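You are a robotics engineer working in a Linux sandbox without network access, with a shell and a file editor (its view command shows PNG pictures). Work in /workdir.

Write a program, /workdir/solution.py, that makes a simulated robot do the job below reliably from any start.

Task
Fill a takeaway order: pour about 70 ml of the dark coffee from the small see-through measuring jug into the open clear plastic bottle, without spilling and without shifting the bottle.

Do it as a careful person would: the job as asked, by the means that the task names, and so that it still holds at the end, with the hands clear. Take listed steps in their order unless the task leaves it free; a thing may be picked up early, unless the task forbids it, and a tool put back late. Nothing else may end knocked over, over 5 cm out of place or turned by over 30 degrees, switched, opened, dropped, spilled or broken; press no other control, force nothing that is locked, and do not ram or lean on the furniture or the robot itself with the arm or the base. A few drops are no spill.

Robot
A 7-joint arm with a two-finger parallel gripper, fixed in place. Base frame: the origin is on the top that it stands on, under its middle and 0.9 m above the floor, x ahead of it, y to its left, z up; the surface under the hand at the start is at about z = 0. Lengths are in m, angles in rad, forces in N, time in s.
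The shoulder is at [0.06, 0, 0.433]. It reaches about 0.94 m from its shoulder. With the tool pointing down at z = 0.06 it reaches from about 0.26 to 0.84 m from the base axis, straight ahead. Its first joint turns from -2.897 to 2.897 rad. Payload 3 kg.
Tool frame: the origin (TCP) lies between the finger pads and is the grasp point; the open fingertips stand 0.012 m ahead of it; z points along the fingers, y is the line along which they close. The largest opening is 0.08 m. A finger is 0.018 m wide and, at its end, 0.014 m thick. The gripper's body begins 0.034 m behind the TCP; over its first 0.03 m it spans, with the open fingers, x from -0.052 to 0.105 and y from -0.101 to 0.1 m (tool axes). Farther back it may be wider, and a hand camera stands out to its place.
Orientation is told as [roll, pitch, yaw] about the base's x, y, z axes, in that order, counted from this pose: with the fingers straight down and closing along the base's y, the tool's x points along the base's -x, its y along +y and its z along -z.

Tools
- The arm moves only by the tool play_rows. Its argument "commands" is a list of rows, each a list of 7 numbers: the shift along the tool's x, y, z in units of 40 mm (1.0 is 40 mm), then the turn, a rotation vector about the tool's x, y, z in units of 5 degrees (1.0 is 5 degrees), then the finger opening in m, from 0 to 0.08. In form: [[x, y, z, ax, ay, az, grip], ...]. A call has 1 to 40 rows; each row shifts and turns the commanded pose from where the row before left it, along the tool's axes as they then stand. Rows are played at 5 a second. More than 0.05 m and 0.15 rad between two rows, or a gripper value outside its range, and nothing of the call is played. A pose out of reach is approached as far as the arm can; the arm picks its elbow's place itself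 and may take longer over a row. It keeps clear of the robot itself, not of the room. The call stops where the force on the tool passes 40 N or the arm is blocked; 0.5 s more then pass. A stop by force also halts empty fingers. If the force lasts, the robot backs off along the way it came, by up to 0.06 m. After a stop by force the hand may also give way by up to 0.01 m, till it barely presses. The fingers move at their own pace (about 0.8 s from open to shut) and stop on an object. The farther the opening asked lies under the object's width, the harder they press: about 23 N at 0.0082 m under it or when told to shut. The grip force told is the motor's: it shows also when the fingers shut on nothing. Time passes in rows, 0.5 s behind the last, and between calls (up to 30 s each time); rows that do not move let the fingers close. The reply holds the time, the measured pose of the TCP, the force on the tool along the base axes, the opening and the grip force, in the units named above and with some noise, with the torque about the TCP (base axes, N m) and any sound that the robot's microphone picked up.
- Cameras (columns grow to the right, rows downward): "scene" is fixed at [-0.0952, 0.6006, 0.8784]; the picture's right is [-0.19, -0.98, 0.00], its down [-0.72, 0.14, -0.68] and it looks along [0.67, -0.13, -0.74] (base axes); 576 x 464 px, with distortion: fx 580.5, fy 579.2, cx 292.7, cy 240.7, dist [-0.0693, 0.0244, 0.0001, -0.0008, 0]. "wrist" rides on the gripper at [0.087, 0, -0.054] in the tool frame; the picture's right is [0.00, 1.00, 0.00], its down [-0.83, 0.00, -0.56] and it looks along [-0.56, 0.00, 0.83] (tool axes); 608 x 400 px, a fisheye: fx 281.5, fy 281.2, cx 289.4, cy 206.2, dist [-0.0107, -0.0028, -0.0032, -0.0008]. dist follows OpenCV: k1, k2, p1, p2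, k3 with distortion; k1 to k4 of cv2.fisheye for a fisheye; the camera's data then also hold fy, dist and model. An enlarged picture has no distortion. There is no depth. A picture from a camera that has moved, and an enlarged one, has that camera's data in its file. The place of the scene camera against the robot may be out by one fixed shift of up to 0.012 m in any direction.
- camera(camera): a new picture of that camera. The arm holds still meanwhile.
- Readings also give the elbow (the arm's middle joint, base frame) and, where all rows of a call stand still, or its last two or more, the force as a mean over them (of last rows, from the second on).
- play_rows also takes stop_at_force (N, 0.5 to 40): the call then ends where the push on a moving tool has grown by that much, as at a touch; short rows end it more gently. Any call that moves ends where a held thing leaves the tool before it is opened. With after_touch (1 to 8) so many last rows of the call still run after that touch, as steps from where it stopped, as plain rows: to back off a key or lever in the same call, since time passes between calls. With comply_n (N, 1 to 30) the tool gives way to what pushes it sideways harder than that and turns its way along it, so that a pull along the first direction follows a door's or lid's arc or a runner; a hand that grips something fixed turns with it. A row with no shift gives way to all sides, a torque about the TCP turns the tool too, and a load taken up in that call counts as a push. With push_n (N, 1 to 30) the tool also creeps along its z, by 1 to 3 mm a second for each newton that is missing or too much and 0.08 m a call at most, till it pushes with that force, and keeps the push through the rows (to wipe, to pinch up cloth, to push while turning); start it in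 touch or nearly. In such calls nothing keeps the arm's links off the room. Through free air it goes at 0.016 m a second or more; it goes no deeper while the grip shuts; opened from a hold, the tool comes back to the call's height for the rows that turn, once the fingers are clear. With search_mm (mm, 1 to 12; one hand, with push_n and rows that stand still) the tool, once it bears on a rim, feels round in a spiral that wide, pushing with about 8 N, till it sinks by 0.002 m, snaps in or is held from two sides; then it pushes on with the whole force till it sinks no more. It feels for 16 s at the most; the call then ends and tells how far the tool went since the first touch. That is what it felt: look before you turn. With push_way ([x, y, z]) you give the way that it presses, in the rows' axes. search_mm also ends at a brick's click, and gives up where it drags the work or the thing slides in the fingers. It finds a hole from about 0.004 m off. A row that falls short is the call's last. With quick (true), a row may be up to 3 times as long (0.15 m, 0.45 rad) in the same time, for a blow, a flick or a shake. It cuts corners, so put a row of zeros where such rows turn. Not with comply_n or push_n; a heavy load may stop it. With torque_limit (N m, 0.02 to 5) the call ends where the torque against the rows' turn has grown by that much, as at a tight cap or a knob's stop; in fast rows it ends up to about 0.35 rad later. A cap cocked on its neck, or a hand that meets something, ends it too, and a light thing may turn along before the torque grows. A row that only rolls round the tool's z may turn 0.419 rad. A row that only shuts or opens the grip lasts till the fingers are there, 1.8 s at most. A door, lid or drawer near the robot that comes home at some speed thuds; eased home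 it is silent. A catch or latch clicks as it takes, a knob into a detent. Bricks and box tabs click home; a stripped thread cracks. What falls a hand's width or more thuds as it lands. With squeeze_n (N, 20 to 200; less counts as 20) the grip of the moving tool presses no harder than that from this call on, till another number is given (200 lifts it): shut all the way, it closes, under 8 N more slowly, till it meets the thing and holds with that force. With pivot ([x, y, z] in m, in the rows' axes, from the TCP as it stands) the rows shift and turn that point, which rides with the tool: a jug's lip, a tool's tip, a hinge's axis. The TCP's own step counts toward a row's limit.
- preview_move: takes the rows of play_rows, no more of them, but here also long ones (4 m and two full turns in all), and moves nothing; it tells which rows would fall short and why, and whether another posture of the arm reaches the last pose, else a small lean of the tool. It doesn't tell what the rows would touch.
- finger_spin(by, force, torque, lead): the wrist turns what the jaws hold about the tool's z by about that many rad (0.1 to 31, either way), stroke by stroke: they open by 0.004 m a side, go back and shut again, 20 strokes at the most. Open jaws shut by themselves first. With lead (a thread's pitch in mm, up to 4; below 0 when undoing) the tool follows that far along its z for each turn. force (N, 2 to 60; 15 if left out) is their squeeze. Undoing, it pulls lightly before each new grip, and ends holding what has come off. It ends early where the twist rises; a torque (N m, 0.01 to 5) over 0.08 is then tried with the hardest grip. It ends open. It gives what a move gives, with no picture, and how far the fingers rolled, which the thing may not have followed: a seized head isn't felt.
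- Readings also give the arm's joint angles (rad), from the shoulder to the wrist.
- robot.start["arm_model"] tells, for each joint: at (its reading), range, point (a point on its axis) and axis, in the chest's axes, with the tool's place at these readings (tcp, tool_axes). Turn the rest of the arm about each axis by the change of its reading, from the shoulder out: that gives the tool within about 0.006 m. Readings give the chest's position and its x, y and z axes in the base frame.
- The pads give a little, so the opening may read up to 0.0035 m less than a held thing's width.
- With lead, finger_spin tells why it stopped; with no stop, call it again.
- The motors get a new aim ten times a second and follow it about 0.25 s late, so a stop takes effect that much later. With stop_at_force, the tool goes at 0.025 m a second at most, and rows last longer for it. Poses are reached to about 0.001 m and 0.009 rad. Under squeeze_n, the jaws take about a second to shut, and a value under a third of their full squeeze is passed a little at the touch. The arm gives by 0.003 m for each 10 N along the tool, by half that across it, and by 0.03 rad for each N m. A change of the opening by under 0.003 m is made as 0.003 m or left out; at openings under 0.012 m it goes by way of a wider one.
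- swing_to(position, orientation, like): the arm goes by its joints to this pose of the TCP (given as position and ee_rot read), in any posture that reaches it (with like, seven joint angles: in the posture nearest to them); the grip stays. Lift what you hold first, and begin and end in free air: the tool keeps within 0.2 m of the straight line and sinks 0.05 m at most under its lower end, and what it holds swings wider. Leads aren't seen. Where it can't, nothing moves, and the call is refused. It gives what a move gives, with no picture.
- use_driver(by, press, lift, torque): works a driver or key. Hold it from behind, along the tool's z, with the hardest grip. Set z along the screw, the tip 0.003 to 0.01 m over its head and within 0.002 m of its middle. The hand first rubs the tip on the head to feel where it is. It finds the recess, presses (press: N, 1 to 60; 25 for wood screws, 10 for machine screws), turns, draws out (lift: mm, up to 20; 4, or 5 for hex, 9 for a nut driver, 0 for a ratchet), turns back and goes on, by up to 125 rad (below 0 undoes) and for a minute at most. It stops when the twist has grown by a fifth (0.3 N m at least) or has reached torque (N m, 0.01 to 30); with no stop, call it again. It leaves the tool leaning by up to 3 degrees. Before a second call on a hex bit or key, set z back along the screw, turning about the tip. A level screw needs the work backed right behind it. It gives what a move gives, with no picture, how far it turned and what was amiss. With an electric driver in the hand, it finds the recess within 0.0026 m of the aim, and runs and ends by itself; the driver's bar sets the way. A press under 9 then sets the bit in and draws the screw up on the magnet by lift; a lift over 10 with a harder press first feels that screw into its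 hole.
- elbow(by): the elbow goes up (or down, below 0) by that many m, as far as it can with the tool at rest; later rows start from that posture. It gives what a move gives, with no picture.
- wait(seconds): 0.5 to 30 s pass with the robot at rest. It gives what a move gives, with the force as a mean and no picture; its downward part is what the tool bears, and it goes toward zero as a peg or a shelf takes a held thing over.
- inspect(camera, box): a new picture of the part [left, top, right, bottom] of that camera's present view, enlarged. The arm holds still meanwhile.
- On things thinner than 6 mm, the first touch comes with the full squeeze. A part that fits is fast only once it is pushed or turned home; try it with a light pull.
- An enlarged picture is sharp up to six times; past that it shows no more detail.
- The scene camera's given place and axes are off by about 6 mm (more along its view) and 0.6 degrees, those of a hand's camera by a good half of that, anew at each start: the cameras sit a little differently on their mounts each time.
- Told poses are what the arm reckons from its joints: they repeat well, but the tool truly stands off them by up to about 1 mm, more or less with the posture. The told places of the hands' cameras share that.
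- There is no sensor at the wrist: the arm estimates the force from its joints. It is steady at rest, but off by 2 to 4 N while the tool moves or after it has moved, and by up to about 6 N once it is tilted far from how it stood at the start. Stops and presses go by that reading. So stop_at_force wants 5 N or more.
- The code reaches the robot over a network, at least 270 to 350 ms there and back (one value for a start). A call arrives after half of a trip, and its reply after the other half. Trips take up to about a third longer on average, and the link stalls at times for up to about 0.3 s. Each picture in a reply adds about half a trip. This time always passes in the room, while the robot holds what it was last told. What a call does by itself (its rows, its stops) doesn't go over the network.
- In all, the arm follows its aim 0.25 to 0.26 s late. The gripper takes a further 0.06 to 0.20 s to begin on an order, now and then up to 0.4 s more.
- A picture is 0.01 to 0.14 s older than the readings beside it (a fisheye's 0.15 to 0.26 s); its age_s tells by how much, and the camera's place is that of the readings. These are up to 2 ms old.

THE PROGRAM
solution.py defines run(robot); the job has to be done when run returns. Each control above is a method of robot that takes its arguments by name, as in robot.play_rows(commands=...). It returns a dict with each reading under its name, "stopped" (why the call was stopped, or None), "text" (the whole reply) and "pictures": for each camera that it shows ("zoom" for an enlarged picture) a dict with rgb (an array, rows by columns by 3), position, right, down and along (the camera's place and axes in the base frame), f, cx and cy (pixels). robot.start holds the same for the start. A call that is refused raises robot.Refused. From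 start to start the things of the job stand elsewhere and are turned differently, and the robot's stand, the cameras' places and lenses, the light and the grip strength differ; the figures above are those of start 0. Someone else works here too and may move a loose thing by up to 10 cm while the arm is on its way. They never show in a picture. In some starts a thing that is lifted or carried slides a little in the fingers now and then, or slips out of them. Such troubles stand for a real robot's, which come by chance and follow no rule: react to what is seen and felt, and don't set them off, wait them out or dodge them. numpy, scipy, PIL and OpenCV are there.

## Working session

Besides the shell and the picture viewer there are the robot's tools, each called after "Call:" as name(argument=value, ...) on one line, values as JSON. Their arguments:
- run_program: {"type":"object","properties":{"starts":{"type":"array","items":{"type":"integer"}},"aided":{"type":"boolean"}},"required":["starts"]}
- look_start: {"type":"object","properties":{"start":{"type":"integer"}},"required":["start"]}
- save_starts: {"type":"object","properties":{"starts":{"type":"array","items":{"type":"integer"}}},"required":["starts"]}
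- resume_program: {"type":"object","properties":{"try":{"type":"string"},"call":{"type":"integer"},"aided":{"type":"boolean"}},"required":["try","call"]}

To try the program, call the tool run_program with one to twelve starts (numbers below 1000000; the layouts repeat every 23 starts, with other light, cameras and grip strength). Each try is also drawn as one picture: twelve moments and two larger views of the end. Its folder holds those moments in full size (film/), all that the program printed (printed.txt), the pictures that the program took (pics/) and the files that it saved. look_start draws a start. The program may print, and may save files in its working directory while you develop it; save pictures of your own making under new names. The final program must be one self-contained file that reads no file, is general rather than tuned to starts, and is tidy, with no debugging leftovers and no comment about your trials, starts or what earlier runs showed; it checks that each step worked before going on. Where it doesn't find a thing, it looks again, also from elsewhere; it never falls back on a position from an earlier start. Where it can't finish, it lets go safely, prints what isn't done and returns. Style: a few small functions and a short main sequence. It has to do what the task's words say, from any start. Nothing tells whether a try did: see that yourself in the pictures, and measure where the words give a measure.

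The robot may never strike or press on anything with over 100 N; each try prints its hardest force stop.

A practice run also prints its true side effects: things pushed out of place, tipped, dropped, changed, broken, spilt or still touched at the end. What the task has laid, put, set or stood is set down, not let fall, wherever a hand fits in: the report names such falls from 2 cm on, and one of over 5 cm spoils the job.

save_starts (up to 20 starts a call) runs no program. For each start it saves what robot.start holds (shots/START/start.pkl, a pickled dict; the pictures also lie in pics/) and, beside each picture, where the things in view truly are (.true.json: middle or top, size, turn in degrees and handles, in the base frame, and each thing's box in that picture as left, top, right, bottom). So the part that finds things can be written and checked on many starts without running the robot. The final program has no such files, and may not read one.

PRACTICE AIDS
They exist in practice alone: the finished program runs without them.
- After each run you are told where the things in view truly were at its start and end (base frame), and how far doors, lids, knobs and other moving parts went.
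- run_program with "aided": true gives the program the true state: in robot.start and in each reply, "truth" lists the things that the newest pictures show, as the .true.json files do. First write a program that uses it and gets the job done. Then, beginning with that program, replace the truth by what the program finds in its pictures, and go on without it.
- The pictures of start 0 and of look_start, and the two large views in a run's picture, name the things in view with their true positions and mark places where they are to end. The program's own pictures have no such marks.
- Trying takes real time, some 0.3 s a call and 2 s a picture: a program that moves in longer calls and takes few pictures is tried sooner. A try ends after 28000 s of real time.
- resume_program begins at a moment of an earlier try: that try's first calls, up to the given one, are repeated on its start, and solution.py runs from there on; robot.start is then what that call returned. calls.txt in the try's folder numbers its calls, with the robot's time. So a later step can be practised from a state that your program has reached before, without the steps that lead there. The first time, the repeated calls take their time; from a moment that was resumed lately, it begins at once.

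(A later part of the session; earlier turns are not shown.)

```bash
cd /workdir; cat src/f_job.py
```

```text
# ---------------------------------------------------------------- looking around

STRIDE = 18 * DEG
CLEAR, SHARP = .4, .54               # edge strengths: the least of a part that is there, and one beyond doubt


def sweep(arm):
    """Look from perch after perch, farther afield if need be; gives the views and both rough places."""
    camera = arm.scene_view
    watched = camera.place - camera.axes[2] * camera.place[2] / camera.axes[2, 2]
    angle = (bearing(watched) + bearing(arm.tool[:3, 3])) / 2
    views, all_cues, tried = [], [], set()
    for spread in (2, 2, 4):
        middle = round(angle / STRIDE)
        for step in sorted(set(range(middle - spread, middle + spread + 1)) - tried):
            tried.add(step)
            with suppress(Trouble):
                arm.swing(perched(step * STRIDE))
                views.append(arm.look())
                all_cues.append(cues(views[-1]))
        if views:
            places, likeness = likeliest(all_cues)
            if min(likeness / [.65, .33]) > 1:
                angle = np.mean([bearing(place) for place in places])
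                if round(angle / STRIDE) == middle:
                    break
    if not views:
        raise Trouble("the arm cannot get to where it could look")
    if min(likeness / [.65, .33]) < .8:
        raise Trouble("jug and bottle are not both to be found")
    return views, places


def survey(arm):
    """Find and measure jug, coffee and bottle; gives them and the wide views."""
    arm.fingers(.08)
    views, places = sweep(arm)
    arm.swing(perched(np.mean([bearing(place) for place in places])))
    zooms = [[arm.zoom(place + .09 * UP, .1)] for place in places]
    for place, enlarged in zip(places, zooms):
        angle, reach = bearing(place), np.clip(norm(place - SHOULDER) - .1, .5, .66)
        over = pose([*(SHOULDER + reach * outward(angle) + .5 * UP), angle, -28 * DEG]) @ DOWN
        arm.swing(arm.chain.follow(np.array([[angle, 0, 0, 2.1, 0, .6, -np.pi]]), over, 10)[0])
        views.append(arm.look())
        enlarged.append(arm.zoom(place + .09 * UP, .1))
    arm.swing(perched(bearing(places[0])))
    scene, strengths = measure(*places, *zooms)
    if min(strengths[[0, 2, 4, 5]]) < CLEAR:
        raise Trouble("jug and bottle are not both clear to see")
    return scene, views


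class BottleWatch:
    """Checks with the fixed camera, whenever the arm is not in its way, that the bottle stays where it was."""

    def __init__(self, arm, scene):
        self.arm, self.bottle = arm, scene.bottle
        self.mark, self.strength = self.sight(scene.bottle, (.03, .015, .006, .002))

    def sight(self, place, reaches):
        view = self.arm.zoom(self.bottle + NECK.mean(0), .07, "scene")
        seen, strengths = refit(Scene(np.eye(4), place, np.zeros(6)), [(view, "neck")], reaches, bottle=.03)
        return seen.bottle, strengths[0]

    def check(self, hold):
        joints = np.array([self.arm.reply["joint angles"]])
        if self.strength > CLEAR and self.arm.chain.clear_of_sight(joints, hold, self.arm.scene_view.place, self.bottle) > .015:
            place, strength = self.sight(self.mark, (.003, .002))
            if strength < .7 * self.strength or norm(place - self.mark) > .006:
                raise Trouble("the bottle is not where it was")


# ---------------------------------------------------------------- handling the jug

ORDER, NEAR_ENOUGH = 70, 6           # ml
UNSEEN_TILTED, UNSEEN_RUNNING = 3, 11        # ml that hug the wall below the coffee's outline
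IN_HAND = .02, .01, .004, .001       # reaches of a fit to the held jug
AJAR = .024                          # finger opening that fits round the handle and inside its loop


def key_of(jug, near_yaw=0):
    return np.r_[jug[:2, 3], 0, near_yaw + wrap(np.arctan2(jug[1, 0], jug[0, 0]) - near_yaw), 0]


def still_standing(scene, view, parts=("rim", "handle", "coffee"), jug=(.004, .004, 0, 0, 0, .08), **options):
    """The scene with the jug's place on the counter brought up to date; it must be near where it was."""
    scene, strengths = refit(scene, [(view, part) for part in parts], (.008, .002, .001), jug=jug, level=.002, **options)
    if strengths[0] < CLEAR:
        raise Trouble("the jug is not where it was")
    return scene


def take(arm, scene, plan):
    """Close the fingers on the jug, looking again on the way in."""
    way = way_in(plan.origin, plan.grip, plan.rise)
    scene = still_standing(scene, arm.zoom(scene.jug[:3, 3] + .09 * UP, .1))
    arm.move(way[:2])
    scene = still_standing(scene, arm.look())
    arm.move([way[1], way_in(key_of(scene.jug, plan.origin[3]), plan.grip, plan.rise)[2]], pace=.4)
    arm.fingers(0)
    if not arm.holding:
        raise Trouble("the jug is not between the fingers")
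    pinch = pose([*plan.grip[:4], 0])
    scene.jug[:2, 3] += (arm.tool - scene.jug @ pinch)[:2, 3]
    roll = .04 if plan.by_rim else 0        # the jug's wall slopes
    return still_standing(scene, arm.look(), ("rim", "coffee"), (.003, 0, 0, roll, 0, .05), mount=.2, about=pinch)


def withdraw(arm, way):
    """Open the fingers and go out by the way in; from anywhere else, a little back and straight up."""
    arm.fingers(AJAR)
    tool = arm.tool
    gaps = norm(way[:, :3] - tool[:3, 3], axis=1)
    if gaps.min() < .025:
        for k in range(gaps.argmin(), 0, -1):
            arm.move(way[[k, k - 1]], pace=1 / k)
    else:
        back = keys(*-.025 * tool[:3, 2], 0, 0)
        arm.move([0 * back, back], tool, pace=.5)
        arm.move([back, back + keys(0, 0, max(.33 - tool[2, 3], 0), 0, 0)], tool)
    arm.swing(perched(bearing(arm.tool[:3, 3])), 3)


def find_slipped(scene, sights, tool):
    """The best fit of a jug that may have sunk, tipped and turned in the fingers."""
    fits, pinch = [], tool[:3, 3]
    for drop, tip, twist in qmc.scale(qmc.Halton(3, scramble=False).random(16), [0, 0, -.4], [.025, .55, .4]):
        R = turn(tip * scene.jug[:3, 1]) @ turn(twist * scene.jug[:3, 2])
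        jug = frame(pinch - R @ pinch - drop * UP, R) @ scene.jug
        fits.append(refit(scene.with_jug(jug), sights, IN_HAND, (.01, .002, .01, .12, .12, .12), .003, about=inv(jug) @ tool))
    return max(fits, key=lambda fit: fit[1] @ [1, .2])


class HeldJug:
    """The jug in the hand. It is led by keys of its lip, and each look tells anew how it sits in the fingers."""

    def __init__(self, arm, planner, watch, scene, place):
        self.arm, self.planner, self.watch, self.scene = arm, planner, watch, scene
        self.hold = self.first_hold = inv(scene.jug) @ arm.tool
        self.key, self.trail, self.seen = lip_of(place), [], True

    def move(self, *stops, pace=.5, **options):
        stops, self.key = [self.key, *stops], stops[-1]
        self.arm.move(stops, frame(-LIP) @ self.hold, pace, **options)

    def has_room(self, *stops):
        return self.planner.has_room(self.arm.reply["joint angles"], self.hold, [self.key, *stops])

    def look(self):
        """See how the jug sits in the fingers; gives how much it holds."""
        if not self.arm.holding:
            raise Trouble("the jug has left the fingers")
        view, tool = self.arm.look(), self.arm.tool
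        expected, sights = self.scene.with_jug(tool @ inv(self.hold)), [(view, "rim"), (view, "coffee")]
        if self.key[4] < 50 * DEG:
            scene, (rim, _) = refit(expected, sights, IN_HAND, (.01, .0005, .01, .03, .12, .03), .008, about=self.hold)
            if rim < SHARP or apart(scene.jug, expected.jug, .007, 4 * DEG):
                scene, (rim, _) = find_slipped(expected, sights, tool)
        else:                               # running coffee is not level, and says nothing about the jug's pose
            seen, (rim,) = refit(expected, sights[:1], IN_HAND[1:], (.002, .0005, .002, .01, .05, .01), about=self.hold)
            slid = apart(seen.jug @ frame(LIP), expected.jug @ frame(LIP), .002, 1.5 * DEG)
            scene, _ = refit(expected.with_jug(seen.jug) if slid else expected, sights[1:], IN_HAND, level=.008)
        self.seen = rim > (CLEAR + SHARP) / 2
        self.scene = scene if self.seen else expected
        self.hold = inv(self.scene.jug) @ tool
        if not self.seen or apart(self.hold, self.first_hold, .007, 8 * DEG):
            raise Trouble("the jug has slipped in the fingers")
        return self.scene.ml

    def carry(self, way):
        for key in way:
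            if not self.has_room(key):
                raise Trouble("there is no room to go on, as the jug now sits in the fingers")
            self.trail.append(key)
            self.move(key)
            self.look()
            self.watch.check(self.hold)

    def step_back(self):
        self.trail.pop()
        self.move(self.trail[-1])
        self.look()

    def put_down(self):
        """Stand the jug on the counter: right here if it is low, or else farther back on its trail."""
        while self.arm.holding:
            stand = lip_of(key_of(self.scene.jug, self.key[3]), 0 if self.seen else HOVER)
            if self.key[2] < LIP[2] + .04 and self.has_room(stand):
                self.key = lip_of(key_of(self.scene.jug, self.key[3]))
                with suppress(Trouble):
                    self.move(stand, stop_at_force=10)
                return
            if len(self.trail) < 2 or self.scene.jug[2, 3] < .01:
                return
            with suppress(Trouble):
                self.step_back()


def pour(jug, keep):
    """Tilt in small steps till keep ml are left in the jug; tilt back, measure, and top up if short."""
    def way_to(tilt):
        return pouring(jug.scene.bottle, jug.key[3], np.linspace(jug.key[4], tilt, 9)[1:])

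    rest, steepest = jug.key[4], jug.planner.steepest
    if not jug.has_room(*way_to(steepest)):
        raise Trouble("there is no room to pour, as the jug now sits in the fingers")
    try:
        for _ in range(3):
            jug.move(*way_to(45 * DEG), pace=.7)
            if (left := jug.look() + UNSEEN_TILTED) < keep + NEAR_ENOUGH:
                return
            jug.watch.check(jug.hold)
            jug.move(*way_to(brim_tilt(left) + DEG), pace=.4)
            while (excess := jug.look() + UNSEEN_RUNNING - keep) > 2 and jug.key[4] < steepest:
                jug.move(*way_to(jug.key[4] + np.clip(excess / 20, .7, 1.3) * DEG), pace=.15)
    finally:
        jug.move(*way_to(rest), pace=.7)


def check_reach(arm, plan, bottle, steepest):
    lips = between(plan.carry, [2, 7, 7, 3])
    if plan.goal is None:
        lips = np.r_[lips, pouring(bottle, lips[-1, 3], np.linspace(lips[-1, 4], steepest, 9)[1:])]
    path = np.r_[pose(way_in(plan.origin, plan.grip, plan.rise)), pose(lips) @ frame(-LIP) @ pose(plan.grip)]
    if not arm.can_follow(path @ DOWN):
        raise Trouble("the planned way is out of reach")


def carry_out(arm, planner, scene, plan, keep):
    """Take the jug and pour or move it. Whatever goes wrong, it is stood down again and the hand goes clear."""
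    place, watch = plan.origin, BottleWatch(arm, scene)
    arm.fingers(AJAR)
    arm.swing(plan.posture, 3)
    try:
        check_reach(arm, plan, scene.bottle, planner.steepest)
        scene = take(arm, scene, plan)
        place = key_of(scene.jug, place[3])
        jug = HeldJug(arm, planner, watch, scene, place)
        try:
            jug.carry([lip_of(place, HOVER), *plan.carry[1:]])
            if plan.goal is None:
                pour(jug, keep)
                while len(jug.trail) > 1:
                    jug.step_back()
            else:
                place = plan.goal
        finally:
            jug.put_down()
    finally:
        withdraw(arm, way_in(place, plan.grip, plan.rise))
```

```bash
cd /workdir; cat src/d_plan.py
```

```text
# ---------------------------------------------------------------- planning

# Spheres (x, y, z, radius) that cover the hand, in the tool's frame, and the jug, in its own;
# and those (back from the wrist, along the wrist's axis, radius) that cover the forearm.
HAND = np.array([[0, y, -.064, .034] for y in (-.072, -.025, .025, .072)] + [
    [0, 0, -.01, .025], [-.028, 0, -.085, .026], [.087, 0, -.056, .026], [.06, 0, -.1, .02],
    [0, 0, -.13, .06], [0, 0, -.2, .055], [0, 0, -.26, .05]])
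JUG = np.array([[0, 0, .03, .04], [0, 0, .09, .046]])
FOREARM = np.array([[0, 0, .062], [0, .07, .064], [.07, .087, .045], [.13, .075, .045], [.19, .035, .06], [.26, 0, .068], [.35, 0, .08]])
ARM_RADII = np.r_[HAND[:, 3], FOREARM[:, 2]]

HOPELESS, LEAST_MARGIN, AMPLE_MARGIN = -.015, .002, .035
HOVER = .015                         # height at which the hold is checked after lifting and before setting down


class Chain:
    """The arm's kinematics, for many postures at once."""

    def __init__(self, start):
        model, chest = start["arm_model"], np.array(start["chest position"])
        self.rest, self.range = np.array(model["at"]), np.array(model["range"]).T
        self.points, self.axes = model["point"] + chest, np.array(model["axis"])
        self.tool = frame(model["tcp"] + chest, Rotation.from_matrix(np.transpose(model["tool_axes"])).as_matrix())

    def place(self, joints):
        """The tool's pose, and each joint's point and axis."""
        T, points, axes = np.tile(np.eye(4), (len(joints), 1, 1)), [], []
        for angle, point, axis in zip((joints - self.rest).T, self.points, self.axes):
            points.append(T[:, :3, :3] @ point + T[:, :3, 3])
            axes.append(T[:, :3, :3] @ axis)
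            R = turn(np.outer(angle, axis))
            T = T @ frame(point - R @ point, R)
        return T @ self.tool, np.stack(points, 1), np.stack(axes, 1)

    def follow(self, joints, goal, rounds=2):
        """The posture nearby that puts the tool at the goal."""
        for _ in range(rounds):
            T, points, axes = self.place(joints)
            miss = np.hstack([(goal - T)[:, :3, 3], rotvec((goal @ inv(T))[:, :3, :3])])
            J = np.dstack([np.cross(axes, T[:, None, :3, 3] - points), axes])
            step = J @ np.linalg.solve(J.swapaxes(1, 2) @ J + 1e-4 * np.eye(6), miss[..., None])
            joints = np.clip(joints + step[..., 0].clip(-.3, .3), *self.range)
        return joints

    def spheres(self, joints, hold):
        """The tool's pose, and the centres of the hand's, the forearm's and the held jug's spheres."""
        T, points, axes = self.place(joints)
        forearm = points[:, 5:6] - FOREARM[:, :1] * axes[:, 4:5] + FOREARM[:, 1:2] * axes[:, 5:6]
        return T, np.hstack([apply(T, HAND[:, :3]), forearm]), apply(T @ inv(hold), JUG[:, :3])

    def clear_of_sight(self, joints, hold, camera, bottle):
        """How far arm and jug keep from the camera's line of sight to the bottle's neck."""
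        neck = bottle + NECK.mean(0)
        way = (camera - neck) / norm(camera - neck)
        centres = np.hstack(self.spheres(joints, hold)[1:]) - neck
        aside = centres - np.maximum(centres @ way, 0)[..., None] * way
        return (norm(aside, axis=-1) - np.r_[ARM_RADII, JUG[:, 3]]).min(1)


def perched(angle):
    """The posture, folded and high, in which the hand looks outward over the counter."""
    return np.array([angle, -.28, 0, 2.19, 0, 1.23, 0])


def handle_grip(side, lean):
    """Tool keys in the jug's frame: in line on the handle's bend or, from far enough aside, on its upright."""
    return np.where(abs(side[:, None]) < 20 * DEG, keys(*PINCH, 0, -lean), keys(-.069, 0, .087, side, -lean.clip(35 * DEG)))


def rim_grip(place, facing, lean):
    """Tool keys in the jug's frame, on the rim to either side (place -1 to 1) between spout and handle."""
    angle = (35 * np.sign(place) + 110 * place) * DEG
    return keys(*jug_wall(angle, .108).T, angle + np.sign(facing) * np.pi / 2, lean)


def way_in(jug, grip, rise):
    """Tool keys high over the handle, just before it, and on it."""
    on = jug + grip
    on[..., :3] = (pose(jug) @ pose(grip))[..., :3, 3]
    before = on.copy()
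    before[..., :3] += .04 * pose(on)[..., :3, 2]
    return np.array([before + keys(0, 0, rise, 0, 0), before, on])


def lip_of(jug, lift=0):
    return jug + keys(LIP[0] * np.cos(jug[..., 3]), LIP[0] * np.sin(jug[..., 3]), LIP[2] + lift, 0, 0)


def pouring(bottle, yaw, tilt):
    """Key of the lip on its way to the bottle's mouth: the more tilt, the nearer and lower."""
    stages = np.array([0, 45, 60, 70]) * DEG
    short, over = np.interp(tilt, stages, [.06, .012, .007, .005]), np.interp(tilt, stages, [.05, .03, .012, .008])
    return keys(bottle[0] - short * np.cos(yaw), bottle[1] - short * np.sin(yaw), BOTTLE_HEIGHT + over, yaw, tilt)


def brim_tilt(ml):
    """The tilt at which so much coffee stands at the lip."""
    tilts = np.arange(85, 45, -1) * DEG
    ups = keys(-np.sin(tilts), 0, np.cos(tilts))
    return np.interp(ml, ML_PER_POINT * ((INSIDE - LIP) @ ups.T < 0).sum(0), tilts)


@dataclass
class Plan:
    score: float
    margin: float            # the least room on the way
    origin: np.ndarray       # key of the jug
    grip: np.ndarray         # key of the tool in the jug's frame
    by_rim: bool
    rise: float
    posture: np.ndarray      # joints at the start of the way in
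    carry: np.ndarray        # keys of the lip, from just over the counter to the bottle or to the goal
    goal: np.ndarray         # key of the jug where it is to be stood; None for pouring


class Planner:
    """Breeds thousands of grips, postures and ways, and keeps the best."""

    def __init__(self, chain, camera):
        self.chain, self.camera, self.winners = chain, camera, np.zeros((0, 26))

    def brief(self, room, scene, home, keep):
        self.room, self.bottle, self.steepest = room, scene.bottle, brim_tilt(keep) + 6 * DEG
        self.rest, self.stands = perched(bearing(scene.jug[:3, 3])), (scene.jug[:2, 3], home[:2])

    def margin(self, joints, floor=0, goal=None, hold=np.eye(4), slack=None):
        """How clear postures are of things, joint limits and full stretch, if they reach the goal."""
        T, arm, jug = self.chain.spheres(joints, hold)
        gaps = np.min([self.room.gap(arm), bottle_gap(arm, self.bottle), arm[..., 2] - floor], 0)
        bends = np.c_[joints - self.chain.range[0], self.chain.range[1] - joints, joints[:, 3] - .55, 2.6 - joints[:, 5]]
        margins = [gaps - ARM_RADII, .12 * bends - .005]
        if goal is not None:
            margins.append(.06 - 20 * abs(T - goal)[:, :3].max(2))
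        if slack is not None:
            away = np.min([norm(jug[..., :2] - stand, axis=-1) for stand in self.stands], 0)
            trust = np.maximum(.03 - .5 * away, .005)       # the jug fits where it has stood
            margins.append(np.minimum(self.room.gap(jug), bottle_gap(jug, self.bottle) + slack) - JUG[:, 3] + trust)
        return np.hstack(margins).min(1)

    def racing(self, margin):
        """The plans still worth following. The others lose a little at each step, so the sooner out, the worse."""
        margin[margin <= HOPELESS] -= .0002
        return np.flatnonzero(margin > HOPELESS)

    def swing(self, joints, margin):
        """Lower the margins to those of going by the joints between these postures and the perch."""
        for posture in np.linspace(joints, self.rest, 14)[:-2]:
            if len(i := self.racing(margin)):
                margin[i] = self.margin(posture[i], floor=BOTTLE_HEIGHT).clip(HOPELESS, margin[i])

    def rehearse(self, joints, margin, path, hold=None, slack=None):
        """Take the postures along keys of the tool, or with a hold, of the jug's lip, and lower the margins."""
        for key in path:
            if len(i := self.racing(margin)):
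                offset = DOWN if hold is None else hold[i]
                goal = pose(key[i]) @ (offset if hold is None else frame(-LIP) @ offset)
                before, joints[i] = joints[i], self.chain.follow(joints[i], goal)
                smooth = .07 - .15 * abs(joints[i] - before).max(1)
                margin[i] = np.minimum(smooth, self.margin(joints[i], 0, goal, offset, slack)).clip(HOPELESS, margin[i])

    def has_room(self, joints, hold, stops):
        """Whether the jug's lip can go through these keys, from this posture and with the jug held so."""
        margin, path = np.array([AMPLE_MARGIN]), between(stops, [6] * len(stops))
        self.rehearse(np.array([joints]), margin, path[:, None], hold[None], slack=1)
        return margin[0] > -.008

    def rate(self, genes, here, goal, roam):
        """The fields of a plan for each row of genes, which are numbers between 0 and 1."""
        def gene(low=0, high=1, unused=iter(genes.T)):
            return low + (high - low) * next(unused)

        origin = here + roam * keys(*(gene() * (self.bottle - here[:3])[:2, None] + [gene(-.07, .07), gene(-.07, .07)]),
                                    0, gene(-np.pi, np.pi), 0)
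        by_rim = (gene() > .4) & (goal is not None)         # only for moving the jug, where its handle is hard to reach
        grip = np.where(by_rim[:, None], rim_grip(gene(-1, 1), gene(-1, 1), gene(-.4, .4)),
                        handle_grip(gene(-.9, .9), gene(-.05, 1.25).clip(0)))
        rise, swivel = gene(.08, .22), gene(-1.4, 1.4)
        way, hold = way_in(origin, grip, rise), pose(grip) @ DOWN
        seeds = keys(self.rest[0] - swivel, .3, swivel, 1.6, gene(-2.8, 2.8), 1.23, gene(-3.6, 2))
        posture = self.chain.follow(seeds, pose(way[0]) @ DOWN, 20)
        joints, margin = posture.copy(), np.full(len(genes), AMPLE_MARGIN)
        self.swing(posture, margin)
        self.rehearse(joints, margin, between(way, [6, 2]))

        yaw, lift = origin[:, 3] + gene(-4, 4), .02 + .18 * gene() ** 3
        if goal is None:
            last = pouring(self.bottle, yaw, gene(0, 35 * DEG))
            across = keys(*pouring(self.bottle, yaw, 0).T[:2], LIP[2] + lift + .08 * gene() ** 3, yaw, gene() * last[:, 4])
        else:
            stood = keys(*goal[:3], yaw + wrap(goal[3] - yaw), 0)
            across, last = lip_of(stood, lift), lip_of(stood, HOVER)
        detour = gene()[:, None] * keys(gene(-.15, .15), gene(-.15, .15), .1 * gene() ** 3, gene(-.8, .8), .35 * gene() ** 2)
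        middle = (lip_of(origin, lift) + across) / 2 + detour
        carry = np.array([lip_of(origin, HOVER), lip_of(origin, lift), middle, across, last])
        self.rehearse(joints, margin, between(carry, [4, 14, 14, 6]), hold, slack=0)

        cost = .001 * (abs(posture - self.rest).max(1) + abs(joints - posture).max(1) + norm(detour, axis=1))
        cost += .12 * (carry[1:4, :, 2].mean(0) - carry[0, :, 2]) + .004 * carry[2:4, :, 4].sum(0)
        cost += .01 * norm((origin - here)[:, :2], axis=1) + by_rim * (.004 + .01 * abs(grip[:, 4]))
        if goal is None:
            sight = self.chain.clear_of_sight(joints, hold, self.camera, self.bottle)
            cost += .03 * grip[:, 3] ** 2 + .015 * (grip[:, 4] + 38 * DEG) ** 2 + .05 * (.03 - sight.clip(-.07, .03))
            tilts = np.linspace(last[:, 4], self.steepest, 14)
            self.rehearse(joints, margin, pouring(self.bottle, yaw, tilts), hold, slack=1)
        else:
            self.rehearse(joints, margin, between(way_in(stood, grip, rise)[::-1], [2, 6]))
            self.swing(joints, margin)
        score = np.interp(margin, [-.1, HOPELESS, 0, .015, .035], [-1, -.1, -.01, .015, .023]) - cost.clip(0, .05)
        return score, margin, origin, grip, by_rim, rise, posture, carry.swapaxes(0, 1), [None] * len(genes) if goal is None else stood

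    def best(self, here, goal=None, roam=0):
        """The best plan to take the jug here (if it may roam: anywhere near) and to pour, or to stand it at the goal."""
        genes = np.r_[self.winners, RANDOM.random((8000, 26))]
        for spread in (1, .6, .4, .25, .15, .1, .06, .03, .02):
            fields = self.rate(genes, here, goal, roam)
            order = np.argsort(-fields[0])[:int(400 * spread)]
            children = RANDOM.choice(genes[order], 1200)
            children += spread * RANDOM.normal(size=children.shape) * (RANDOM.random(children.shape) < .3)
            genes = np.r_[genes[order], 1 - abs(children % 2 - 1)]
        self.winners = np.r_[self.winners, genes[:10]]
        return Plan(*(field[order[0]] for field in fields))

    def towards_pouring(self, here):
        """The best plan to pour at once; if that is cramped, one to stand the jug where pouring is easier."""
        plan = self.best(here)
        if plan.score < .006:
            later = self.best(here, roam=1)
            if later.score > plan.score + .005:
                first = self.best(here, later.origin)
                if first.score > plan.score:
                    return first
        return plan
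```

```bash
cd /workdir; cat src/b_see.py src/c_room.py
```

```text
# ---------------------------------------------------------------- seeing

class View:
    """A picture as log brightness; that of the hand's fisheye without the fingers and the dark corners."""

    def __init__(self, picture, tool=np.eye(4)):
        self.picture, self.tool, self.place = picture, tool, np.array(picture["position"])
        self.axes = Rotation.from_matrix([picture["right"], picture["down"], picture["along"]]).as_matrix()
        self.fisheye = picture.get("model") == "fisheye"
        self.image = np.log(self.blurred(.8 if self.fisheye else 1.2) + 12)
        if self.fisheye:
            row, column = np.indices(self.image.shape[:2])
            side = abs(column - picture["cx"])
            hand = row > np.where((side > 55) & (side < 200), 283, 345)
            self.image[hand | (np.hypot(side, row - picture["cy"]) > 295)] = np.nan

    def blurred(self, sigma):
        return cv2.GaussianBlur(self.picture["rgb"].astype(np.float32), (0, 0), sigma)

    def pixels(self, points, mount=np.zeros(6)):
        """Where points show; mount is the camera's shift and turn on the hand."""
        picture, R = self.picture, self.tool[:3, :3]
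        ray = (points - self.place - R @ mount[:3]) @ (self.axes @ turn(-R @ mount[3:])).T
        side = norm(ray[..., :2], axis=-1) + 1e-9
        angle = np.minimum(np.arctan2(side, ray[..., 2]), 1.4)
        far = angle * np.polyval([*picture["dist"][::-1], 1], angle ** 2) if self.fisheye else np.tan(angle)
        focal = [picture["f"], picture.get("fy", picture["f"])]
        return ray[..., :2] * (far / side)[..., None] * focal + [picture["cx"], picture["cy"]]

    def sample(self, pixels, image=None):
        grid = pixels.reshape(-1, pixels.shape[-2], 2).astype(np.float32)
        values = cv2.remap(self.image if image is None else image, grid, None, cv2.INTER_LINEAR, borderValue=[np.nan] * 4)
        return values.reshape(*pixels.shape[:-1], -1)


FINE = .0025
COUNTER = np.dstack(np.meshgrid(*[np.arange(-.4, 1.05, FINE)] * 2, [0], indexing="ij"))


def cues(view):
    """How much each place on the counter looks like the jug's top and foot, and the bottle's neck and body."""
    def layer(z, weights):
        return view.sample(view.pixels(COUNTER + z * UP)) @ np.float32(weights)

    def ring(image, radius):
        shifts = radius / FINE * outward(np.arange(16) * np.pi / 8)
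        return np.array([cv2.warpAffine(image, np.float32([[1, 0, a], [0, 1, b]]), image.shape, borderValue=np.nan)
                         for a, b, _ in shifts])

    def milky(z, inner, outer, full):
        blue = layer(z, [-1, 0, 1])
        return np.clip((ring(blue, inner) - ring(blue, outer)) / full, -1, 1).mean(0)

    grey = layer(NECK[0, 2], [1 / 3] * 3)
    neck = np.clip((np.minimum(ring(grey, .0123), ring(grey, .0243)) - ring(grey, .0183)) / .1, -.3, 1).mean(0)
    body = (milky(.04, .022, .038, .06) + milky(.1, .022, .038, .06)) / 2
    maps = np.stack([milky(JUG_HEIGHT, .04, .05, .05), milky(.03, .028, .046, .08), neck, body])
    return np.where(np.isnan(maps), maps, ndi.maximum_filter(np.nan_to_num(maps, nan=-9), (1, 2, 2)))


def likeliest(all_cues):
    """The places most like jug and bottle, and how much so."""
    mean = np.maximum(np.nansum(all_cues, 0) / np.maximum(np.isfinite(all_cues).sum(0), 2.5), 0)
    maps = np.sqrt(mean[::2] * mean[1::2]).reshape(2, -1)
    return COUNTER.reshape(-1, 3)[maps.argmax(1)], maps.max(1)


@dataclass
class Scene:
    jug: np.ndarray                  # pose
    bottle: np.ndarray               # place
    mount: np.ndarray                # how the hand's camera sits off its told place
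    level: float = 0                 # the coffee's surface over the jug's origin

    @property
    def ml(self):
        return ML_PER_POINT * np.sum(INSIDE @ self.jug[2, :3] < self.level)

    def with_jug(self, jug):
        """The scene with the jug in another pose, holding as much."""
        return replace(self, jug=jug, level=np.sort(INSIDE @ jug[2, :3])[min(int(self.ml / ML_PER_POINT), len(INSIDE) - 1)])

    def outline(self, part):
        """The middle line of a part."""
        if part == "neck":
            return NECK + self.bottle
        if part == "coffee":
            return apply(self.jug, pool(self.jug[2, :3], self.level))
        return apply(self.jug, RIM if part == "rim" else HANDLE)


# Each part's half width, how its colour differs from what is beside it, and how much any other change counts.
MILKY, DARK = np.array([-1.5, 0, 1.5]), np.array([-1., 0, 0])
LOOKS = dict(rim=(.0011, MILKY, .4), handle=(.0047, MILKY, 0), neck=(.0016, DARK, .1), coffee=(0, DARK, .1))
STEP = .0002


def edge_strength(scene, view, part, offsets):
    """A part's pixels, their shift per metre across its line, and how well each offset of each fits the edges seen."""
    points = scene.outline(part)
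    pixels = view.pixels(points, scene.mount)
    across = np.gradient(pixels, axis=0)[:, None, ::-1] * [-1, 1]
    across /= norm(across, axis=-1, keepdims=True) + 1e-9
    shift = across * view.picture["f"] / norm(points - view.place, axis=1)[:, None, None]
    strength = np.isfinite(view.sample(pixels)[:, :1])
    half, colour, other = LOOKS[part]
    for side in (-1 if half else 1, 1):
        at = pixels[:, None] + (offsets[:, None] + side * half) * shift
        step = np.nan_to_num(view.sample(at + across) - view.sample(at - across))
        step = ndi.uniform_filter1d(step, 7, axis=0, mode="nearest")
        step = np.maximum(-side * step @ colour, 0) + other * norm(step, axis=-1)
        strength = strength * np.sqrt((step + .002) / (step + .08))
    return pixels, shift[:, 0], strength


def consensus(strength, offsets, slopes, free):
    """The change of the free quantities that brings most points onto edges, out of many that fit a few drawn at random."""
    middle, (count, size) = len(offsets) // 2, slopes.shape
    odds = (strength * (strength == ndi.maximum_filter1d(strength, 5))) ** 4 + 1e-9
    odds *= odds.max(1, keepdims=True) ** .5 / odds.sum(1, keepdims=True)
    point, column = np.divmod(RANDOM.choice(odds.size, (1500, size + 1), p=odds.ravel() / odds.sum()), len(offsets))
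    A = slopes[point] / .0007
    aims = A.swapaxes(1, 2) @ offsets[column][..., None] / .0007 - free[:, None]
    changes = np.r_[[0 * free], np.linalg.solve(A.swapaxes(1, 2) @ A + np.eye(size), aims)[..., 0]]
    nearby = np.pad(ndi.maximum_filter1d(strength, 1 + 2 * (middle // 25))[:, 1:-1], ((0, 0), (1, 1)))
    reached = (np.rint(changes @ slopes.T / STEP).astype(int) + middle).clip(0, 2 * middle)
    return changes[(nearby[np.arange(count), reached].sum(1) - .1 * norm(free + changes, axis=1) ** 2).argmax()]


def peaks(strength, offsets, near):
    """The exact offset and the strength of each point's best edge close to the given offsets."""
    peak = np.where(abs(offsets - near[:, None]) < .0012, strength, 0).argmax(1).clip(1, len(offsets) - 2)
    left, top, right = (strength[np.arange(len(peak)), peak + k] for k in (-1, 0, 1))
    return offsets[peak] + STEP * np.clip((left - right) / (2 * (left - 2 * top + right) - 1e-9), -1, 1), top


def refit(scene, sights, reaches, jug=(0,) * 6, level=0, bottle=0, mount=0, about=np.eye(4)):
    """The scene moved onto the edges of the (view, part) sights, and each sight's edge strength.

    The named arguments tell how far each quantity may be off; jug shifts and turns in the frame about.
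    """
    spread = np.r_[jug, level, bottle, bottle, mount * np.repeat([.003, .005], 3)]
    basis = np.diag(spread)[spread > 0]

    def moved(free):
        by = free @ basis
        return Scene(scene.jug @ about @ frame(by[:3], turn(by[3:6])) @ inv(about),
                     scene.bottle + [*by[7:9], 0], scene.mount + by[9:], scene.level + by[6])

    def crossed(free):
        now = moved(free)
        places = np.concatenate([view.pixels(now.outline(part), now.mount) for view, part in sights])
        return ((places - pixels) * shifts).sum(1) / (shifts ** 2 + 1e-9).sum(1)

    def misfit(free):
        miss = (crossed(free) - found) * np.sqrt(weights) / .0004
        return np.r_[miss / (1 + miss ** 2) ** .25, free]

    free = np.zeros(len(basis))
    for reach in reaches:
        offsets = STEP * np.arange(-int(reach / STEP) - 8, int(reach / STEP) + 9)
        profiles = [edge_strength(moved(free), view, part, offsets) for view, part in sights]
        pixels, shifts, strength = map(np.concatenate, zip(*profiles))
        slopes = np.transpose([crossed(free + .02 * axis) / .02 for axis in np.eye(len(free))])
        change = consensus(strength, offsets, slopes, free)
        found, weights = peaks(strength, offsets, slopes @ change)
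        free = least_squares(misfit, free + change, max_nfev=8).x
    fits = [edge_strength(moved(free), view, part, np.zeros(1))[2] for view, part in sights]
    return moved(free), np.array([fit.sum() / max(np.count_nonzero(fit), 30) for fit in fits])


def measure(jug, bottle, jug_views, bottle_views):
    """The exact scene, from rough places and enlarged views of each."""
    sights = [(view, part) for view in jug_views for part in ("rim", "coffee")] + [(view, "neck") for view in bottle_views]
    scene = Scene(frame(jug), bottle, np.zeros(6), .025)
    scene, _ = refit(scene, sights[:4], (.015, .006, .003), jug=(.02, .02, 0, 0, 0, 0), level=.015, mount=1)
    scene, _ = refit(scene, sights[4:], (.015, .006), bottle=.02, mount=.3)
    turned = [replace(scene, jug=scene.jug @ frame(R=turn(yaw * UP))) for yaw in np.arange(0, 360, 1.5) * DEG]
    scene = max(turned, key=lambda one: sum(
        edge_strength(one, view, "handle", np.array([-.0007, 0, .0007]))[2].mean(0).max() for view in jug_views))
    return refit(scene, sights + [(view, "handle") for view in jug_views], (.003, .001),
                 jug=(.02, .02, 0, 0, 0, .1), level=.01, bottle=.02, mount=.7)


# ---------------------------------------------------------------- what stands around

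CELL = .01
MAST = np.array([-.17, .16])         # the upright of the robot's own stand


def sort_pixels(view, counter_colour):
    """Marks each pixel as bare counter or floor, wall, or some solid thing; and as reddish."""
    colour = np.log(view.blurred(1.5) + 3) - counter_colour
    grey, yellow, red = colour.mean(2), colour[..., 1] - colour[..., 2], colour[..., 0] - colour[..., 1]
    busy = cv2.blur(np.hypot(cv2.Sobel(grey, -1, 1, 0), cv2.Sobel(grey, -1, 0, 1)) / 8, (5, 5)) > .03
    wall = (yellow > .3) & (red > .04) & (red < .27)
    patch, _ = ndi.label(~busy & (grey > -.9) & (yellow <= .3))
    size = np.bincount(patch.ravel())
    wide_and_light = (size > 3000) & (np.bincount(patch.ravel(), grey.ravel()) > -.3 * size)
    bare = ndi.binary_dilation(wide_and_light[patch] & (patch > 0), iterations=3) & ~wall
    return np.dstack([bare, wall, ~bare & ~wall, red > .27]).astype(np.float32)


def vote(view, scene, cells, counter_colour):
    """The marks that a view gives each cell. Jug and bottle count as bare, and hide what is behind them."""
    marks = sort_pixels(view, counter_colour)
    depth = np.where(np.isnan(view.image[..., 0]), 0, 9).astype(np.float32)
    jug = np.r_[circle(.042, 0), circle(.052, .125), circle(.013, .021) + PINCH, circle(.013, -.069) + PINCH]
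    bottle = np.r_[circle(.036, 0), circle(.036, .12), circle(.026, .17)]
    for points in (apply(scene.jug, jug), bottle + scene.bottle):
        hull = cv2.fillConvexPoly(np.zeros_like(depth), cv2.convexHull(view.pixels(points).astype(np.int32)), 1) > 0
        marks[hull], depth[hull] = (1, 0, 0, 0), np.minimum(depth[hull], norm(points - view.place, axis=1).max() + .03)
    pixels = view.pixels(cells)
    return np.where(view.sample(pixels, depth) > norm(cells - view.place, axis=-1)[..., None], view.sample(pixels, marks), 0)


def behind_wall(places, wallness):
    """The places beyond the straight line that best parts wall from counter."""
    lines = []
    for direction in outward(np.arange(360) * DEG):
        sums, depth = np.histogram(places @ direction, np.arange(-2, 2, .004), weights=wallness)
        beyond = np.cumsum(sums[::-1])[::-1]
        lines.append((beyond.max(), depth[beyond.argmax()], direction))
    weight, depth, direction = max(lines, key=lambda line: line[0])
    return (places @ direction > depth) & (weight > 50)


class Room:
    """Distances to the furniture. Space is carved free where the views show bare counter or wall behind it."""

    def __init__(self, scene, views):
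        centres = scene.jug[:3, 3], scene.bottle
        near = np.concatenate([circle(radius, 0) + centre for centre in centres for radius in (.08, .11)])
        colour = np.nanmedian(np.concatenate([view.sample(view.pixels(near)) for view in views]), 0)
        self.corner = np.mean(centres, 0) - [.6, .6, 0]
        cells = self.corner + CELL * np.moveaxis(np.mgrid[:120, :120, :46], 0, -1)
        votes = sum(vote(view, scene, cells, np.log(np.exp(colour) - 9)) for view in views)
        bare, wall, solid, red = np.moveaxis(votes, -1, 0)
        seen = bare + wall + solid
        solid = ndi.maximum_filter1d((solid > .7 * seen) & (seen > 1.5), 3, axis=2)
        height = np.cumprod(solid | (seen <= 1.5), axis=2)[..., :41].sum(2) * solid[..., 0]
        glass_lids = (((red > seen - .7) & (seen > 3.5)) * np.arange(1, 47)).max(2)
        nearest_seen = ndi.distance_transform_edt(seen[..., 0] <= 1.5, return_indices=True)[1]
        self.height = ndi.grey_closing(np.maximum(height[tuple(nearest_seen)], ndi.maximum_filter(glass_lids, 3)), 5)
        self.height[behind_wall(cells[:, :, 0], ((wall - bare) / np.maximum(seen, 1))[..., 0])] = 90
        self.distance = CELL * (ndi.distance_transform_edt(np.arange(90) >= self.height[..., None]) - .5)

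    def gap(self, points):
        cells = np.moveaxis((points - self.corner) / CELL, -1, 0)
        return np.minimum(ndi.map_coordinates(self.distance, cells, order=1, mode="nearest"),
                          norm(points[..., :2] - MAST, axis=-1) - .04)


def bottle_gap(points, bottle):
    side, z = norm((points - bottle)[..., :2], axis=-1), points[..., 2]
    return np.min([np.hypot(np.maximum(side - radius, 0), np.maximum(z - top, 0))
                   for radius, top in ((.03, .125), (.02, BOTTLE_HEIGHT))], 0)
```

```bash
cd /workdir; cat x_log.py x_guard.py x_mast.py replay.py showlog.py; ls runs | tail -30
```

```text
# ======== experiment logging
import pickle
LOG=[]; np.set_printoptions(precision=2,suppress=True,linewidth=200)
class Spy:
    def __init__(s,robot): s._r=robot; s.truth={}; s.n=0; s.t=0
    def __getattr__(s,name):
        a=getattr(s._r,name)
        if name in('start','Refused'): return a
        def f(**k):
            r=a(**k); s.n+=1; s.t=r.get('time_s',s.t)
            for t in r.get('truth') or []: s.truth[t['name']]=t
            LOG.append(('call',name,{k:v for k,v in r.items() if k!='pictures'}))
            return r
        return f
_refit=refit
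def refit(scene,sights,reaches,*a,**k):
    out,q=_refit(scene,sights,reaches,*a,**k); LOG.append(('fit',[p for _,p in sights],dict(out.__dict__),q,out.ml,sights[0][0].tool)); refit.q=q
    return out,q
_carry_out=carry_out
def carry_out(arm,planner,scene,plan,keep):
    LOG.append(('plan',dict(plan.__dict__))); print('t%.0f'%arm.robot.t,'pour' if plan.goal is None else 'move','rim'*int(plan.by_rim),(plan.grip[3:]/DEG).round(),'s%.0f m%.0f'%(1000*plan.score,1000*plan.margin),'ml %.0f'%scene.ml)
    _carry_out(arm,planner,scene,plan,keep)
_look=HeldJug.look
def look(self):
    try: return _look(self)
    finally: LOG.append(('held',self.key.copy(),self.hold.copy(),self.scene.ml,self.arm.robot.t))
HeldJug.look=look
_has_room=Planner.has_room
def has_room(self,joints,hold,stops):
    margin, path = np.array([AMPLE_MARGIN]), between(stops, [6] * len(stops))
    self.rehearse(np.array([joints]), margin, path[:, None], hold[None], slack=1); LOG.append(('way',margin[0]))
    return _has_room(self,joints,hold,stops)
Planner.has_room=has_room
_likeliest=likeliest
def likeliest(c):
    r=_likeliest(c); LOG.append(('like',*r)); return r
_Room=Room
def Room(scene,views):
    r=_Room(scene,views); LOG.append(('room',dict(scene.__dict__),r.corner,r.height)); return r
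_run=run
def run(robot):
    LOG.append(('start',{k:v for k,v in robot.start.items() if k!='pictures'}))
    try: _run(Spy(robot))
    finally: pickle.dump(LOG,open('log.pkl','wb'))
class Done(Exception): pass
_survey=survey
def survey(arm):
    survey.n=getattr(survey,'n',0)+1
    if survey.n>7: raise Done
    try: return _survey(arm)
    except Trouble as t:
        print(t,getattr(refit,'q',0))
        if arm.has_held: raise Done
        raise
_run2=run
def run(robot):
    try: _run2(robot)
    except Done: pass
def run(robot):
    arm=Arm(robot); np.set_printoptions(precision=3,suppress=True,linewidth=200)
    def short(t): return ' | '.join(l for l in t.split('\n') if not l.startswith(('force','torque','grip','finger','chest','time','ee_rot')))[:330]
    def tryswing(tag):
        for a in (.3,.9):
            try: arm.swing(perched(a)); print(tag,'swing ok',a); return True
            except Trouble as t: print(tag,'swing',a,str(t)[:80])
    for d in ([1,0,0],[0,1,0],[0,0,1],[0,0,-1],[1,1,0],[1,-1,0],[0,-1,0]):
        path=frame(np.linspace(.03,.24,8)[:,None]*np.array(d)/norm(d))@arm.tool
        print(d,short(robot.preview_move(commands=arm.rows(path))["text"]))
    q=np.array(arm.reply['joint angles'])
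    for dq in ([-.15,0,0,0,0,0,0],[0,.15,0,0,0,0,0],[0,0,-.15,0,0,0,0],[-.5,0,0,0,0,0,0]):
        try: arm.swing(q+dq); print(dq,'ok',arm.reply['joint angles']); break
        except Trouble as t: print(dq,str(t)[:80])
    if tryswing('after small'): return
    for k in range(4):
        arm.reply=robot.play_rows(commands=arm.rows(frame(np.linspace(.02,.08,4)[:,None]*[1,0,0])@arm.tool)); print(short(arm.reply['text']))
        if tryswing(k): return
"""feed a logged run's replies to solution.py; skips ahead to the next reply of the same kind"""
import sys,pickle,glob,os,runpy,geo,numpy as np
d=os.path.abspath(sys.argv[1]); skip=int(sys.argv[2]) if len(sys.argv)>2 else 0
L=pickle.load(open(d+'/log.pkl','rb')); s=int(d.split('start')[1])
files=sorted(f for f in glob.glob(d+'/pics/*.png') if '000_' not in f); C=[]
for e in L:
    if e[0]=='call':
        r=dict(e[2])
        if e[1] in('camera','inspect'): r['pictures']={'wrist' if e[1]=='camera' else 'zoom':geo.loadpic(files.pop(0))}
        C.append((e[1],r))
st=[e[1] for e in L if e[0]=='start']; st=dict(st[0]) if st else pickle.load(open(f'/workdir/shots/{s%23}/start.pkl','rb'))
st['pictures']={c:geo.loadpic(d+f'/pics/000_{c}.png') for c in('scene','wrist')}
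class End(BaseException): pass
class R:
    start=st; i=skip
    class Refused(Exception): pass
    def __getattr__(s,name):
        def f(**k):
            j=R.i
            if name in('play_rows','preview_move') and j<len(C) and C[j][0]!=name: return [c[1] for c in C[:j] if c[0]==name][-1]
            while j<len(C) and C[j][0]!=name: j+=1
            if j>=len(C): raise End
            if j>R.i: print('  (skipped %d..%d for %s)'%(R.i,j,name))
            R.i=j+1; return C[j][1]
        return f
os.makedirs('/tmp/rp',exist_ok=True); os.chdir('/tmp/rp')
g=runpy.run_path('/workdir/solution.py'); G=g['run'].__globals__; ap=G['apart']
G['apart']=lambda a,b,x,y: False if (x,y)==(.006,.035) else ap(a,b,x,y)
P=[]; n=0
for e in L:
    n+=e[0]=='call'
    if e[0]=='plan': P.append((n,e[1]))
def logged(*a,**k):
    p=[p for n,p in P if n>=R.i-3]
    if not p: raise End
    return G['Plan'](**p[0])
G['Planner'].best=G['Planner'].towards_pouring=logged
try: g['run'](R())
except End: print('end of log')
print('calls used',R.i,'of',len(C))
from lib import *
np.set_printoptions(precision=1,suppress=True,linewidth=200)
def show(d,calls=False,upto=1e9):
    L=pickle.load(open(d+'/log.pkl','rb')); n=0; truth={}; hold0=None; q=None; last=None
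    for e in L:
        if e[0]=='call':
            n+=1; r=e[2]
            if n>upto: break
            for t in r.get('truth') or []: truth[t['name']]=t
            if 'position' in r: last=r
            if calls and hold0 is not None and 'position' in r: print('     #%d %s t%.1f p%s F%s w%.4f ff%.0f %s'%(n,e[1],r['time_s'],(np.array(r['position'])*1000).round(),np.array(r['force']),r['grip_width'],r['finger_force'],r['stopped'] or ''))
        elif e[0]=='plan': hold0=pose(e[1]['grip'])@DOWN; print('\nPLAN',e[1]['grip'][3:]/DEG,'goal',e[1]['goal'],'lift %.2f'%(e[1]['carry'][1,2]-.121))
        elif e[0]=='way': print('     way m%.0f'%(1000*e[1]),end='')
        elif e[0]=='fit':
            q=np.r_[q[0],e[3]] if e[1]==['coffee'] else e[3]; sc=Scene(**e[2])
            if e[1]==['neck']: print('     neck q%.2f'%q[0],sc.bottle[:2]*1000,end='')
        elif e[0]=='held':
            E=inv(e[2])@hold0; j=truth.get('measuring jug',{})
            print('\n#%d t%.1f tilt %.1f/%.1f/%s ml %.1f q%.2f %.2f'%(n,e[4],e[1][4]/DEG,np.arccos(sc.jug[2,2].clip(-1,1))/DEG,j.get('tilt'),e[3],*np.r_[q,0][:2]),E[:3,3]*1000,rotvec(E[:3,:3])/DEG,'w%.1f'%(last['grip_width']*1000),'dJ',((apply(sc.jug,np.array([[-.016,0,.061]]))[0]-j['centre'])*1000).round() if j else '',end='')
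if __name__=='__main__': show(sys.argv[1],len(sys.argv)>2,int(sys.argv[2]) if len(sys.argv)>2 else 1e9)
014_start63
014_start64
014_start65
014_start67
015_start69
015_start70
016_start71
016_start73
016_start74
016_start76
016_start77
016_start78
016_start79
016_start80
017_start105
018_start105
019_start70
019_start73
020_start70
021_start70
022_start73
023_start73
024_start200
024_start201
025_start210
026_start213
027_start233
027_start236
028_start10
029_start10
```

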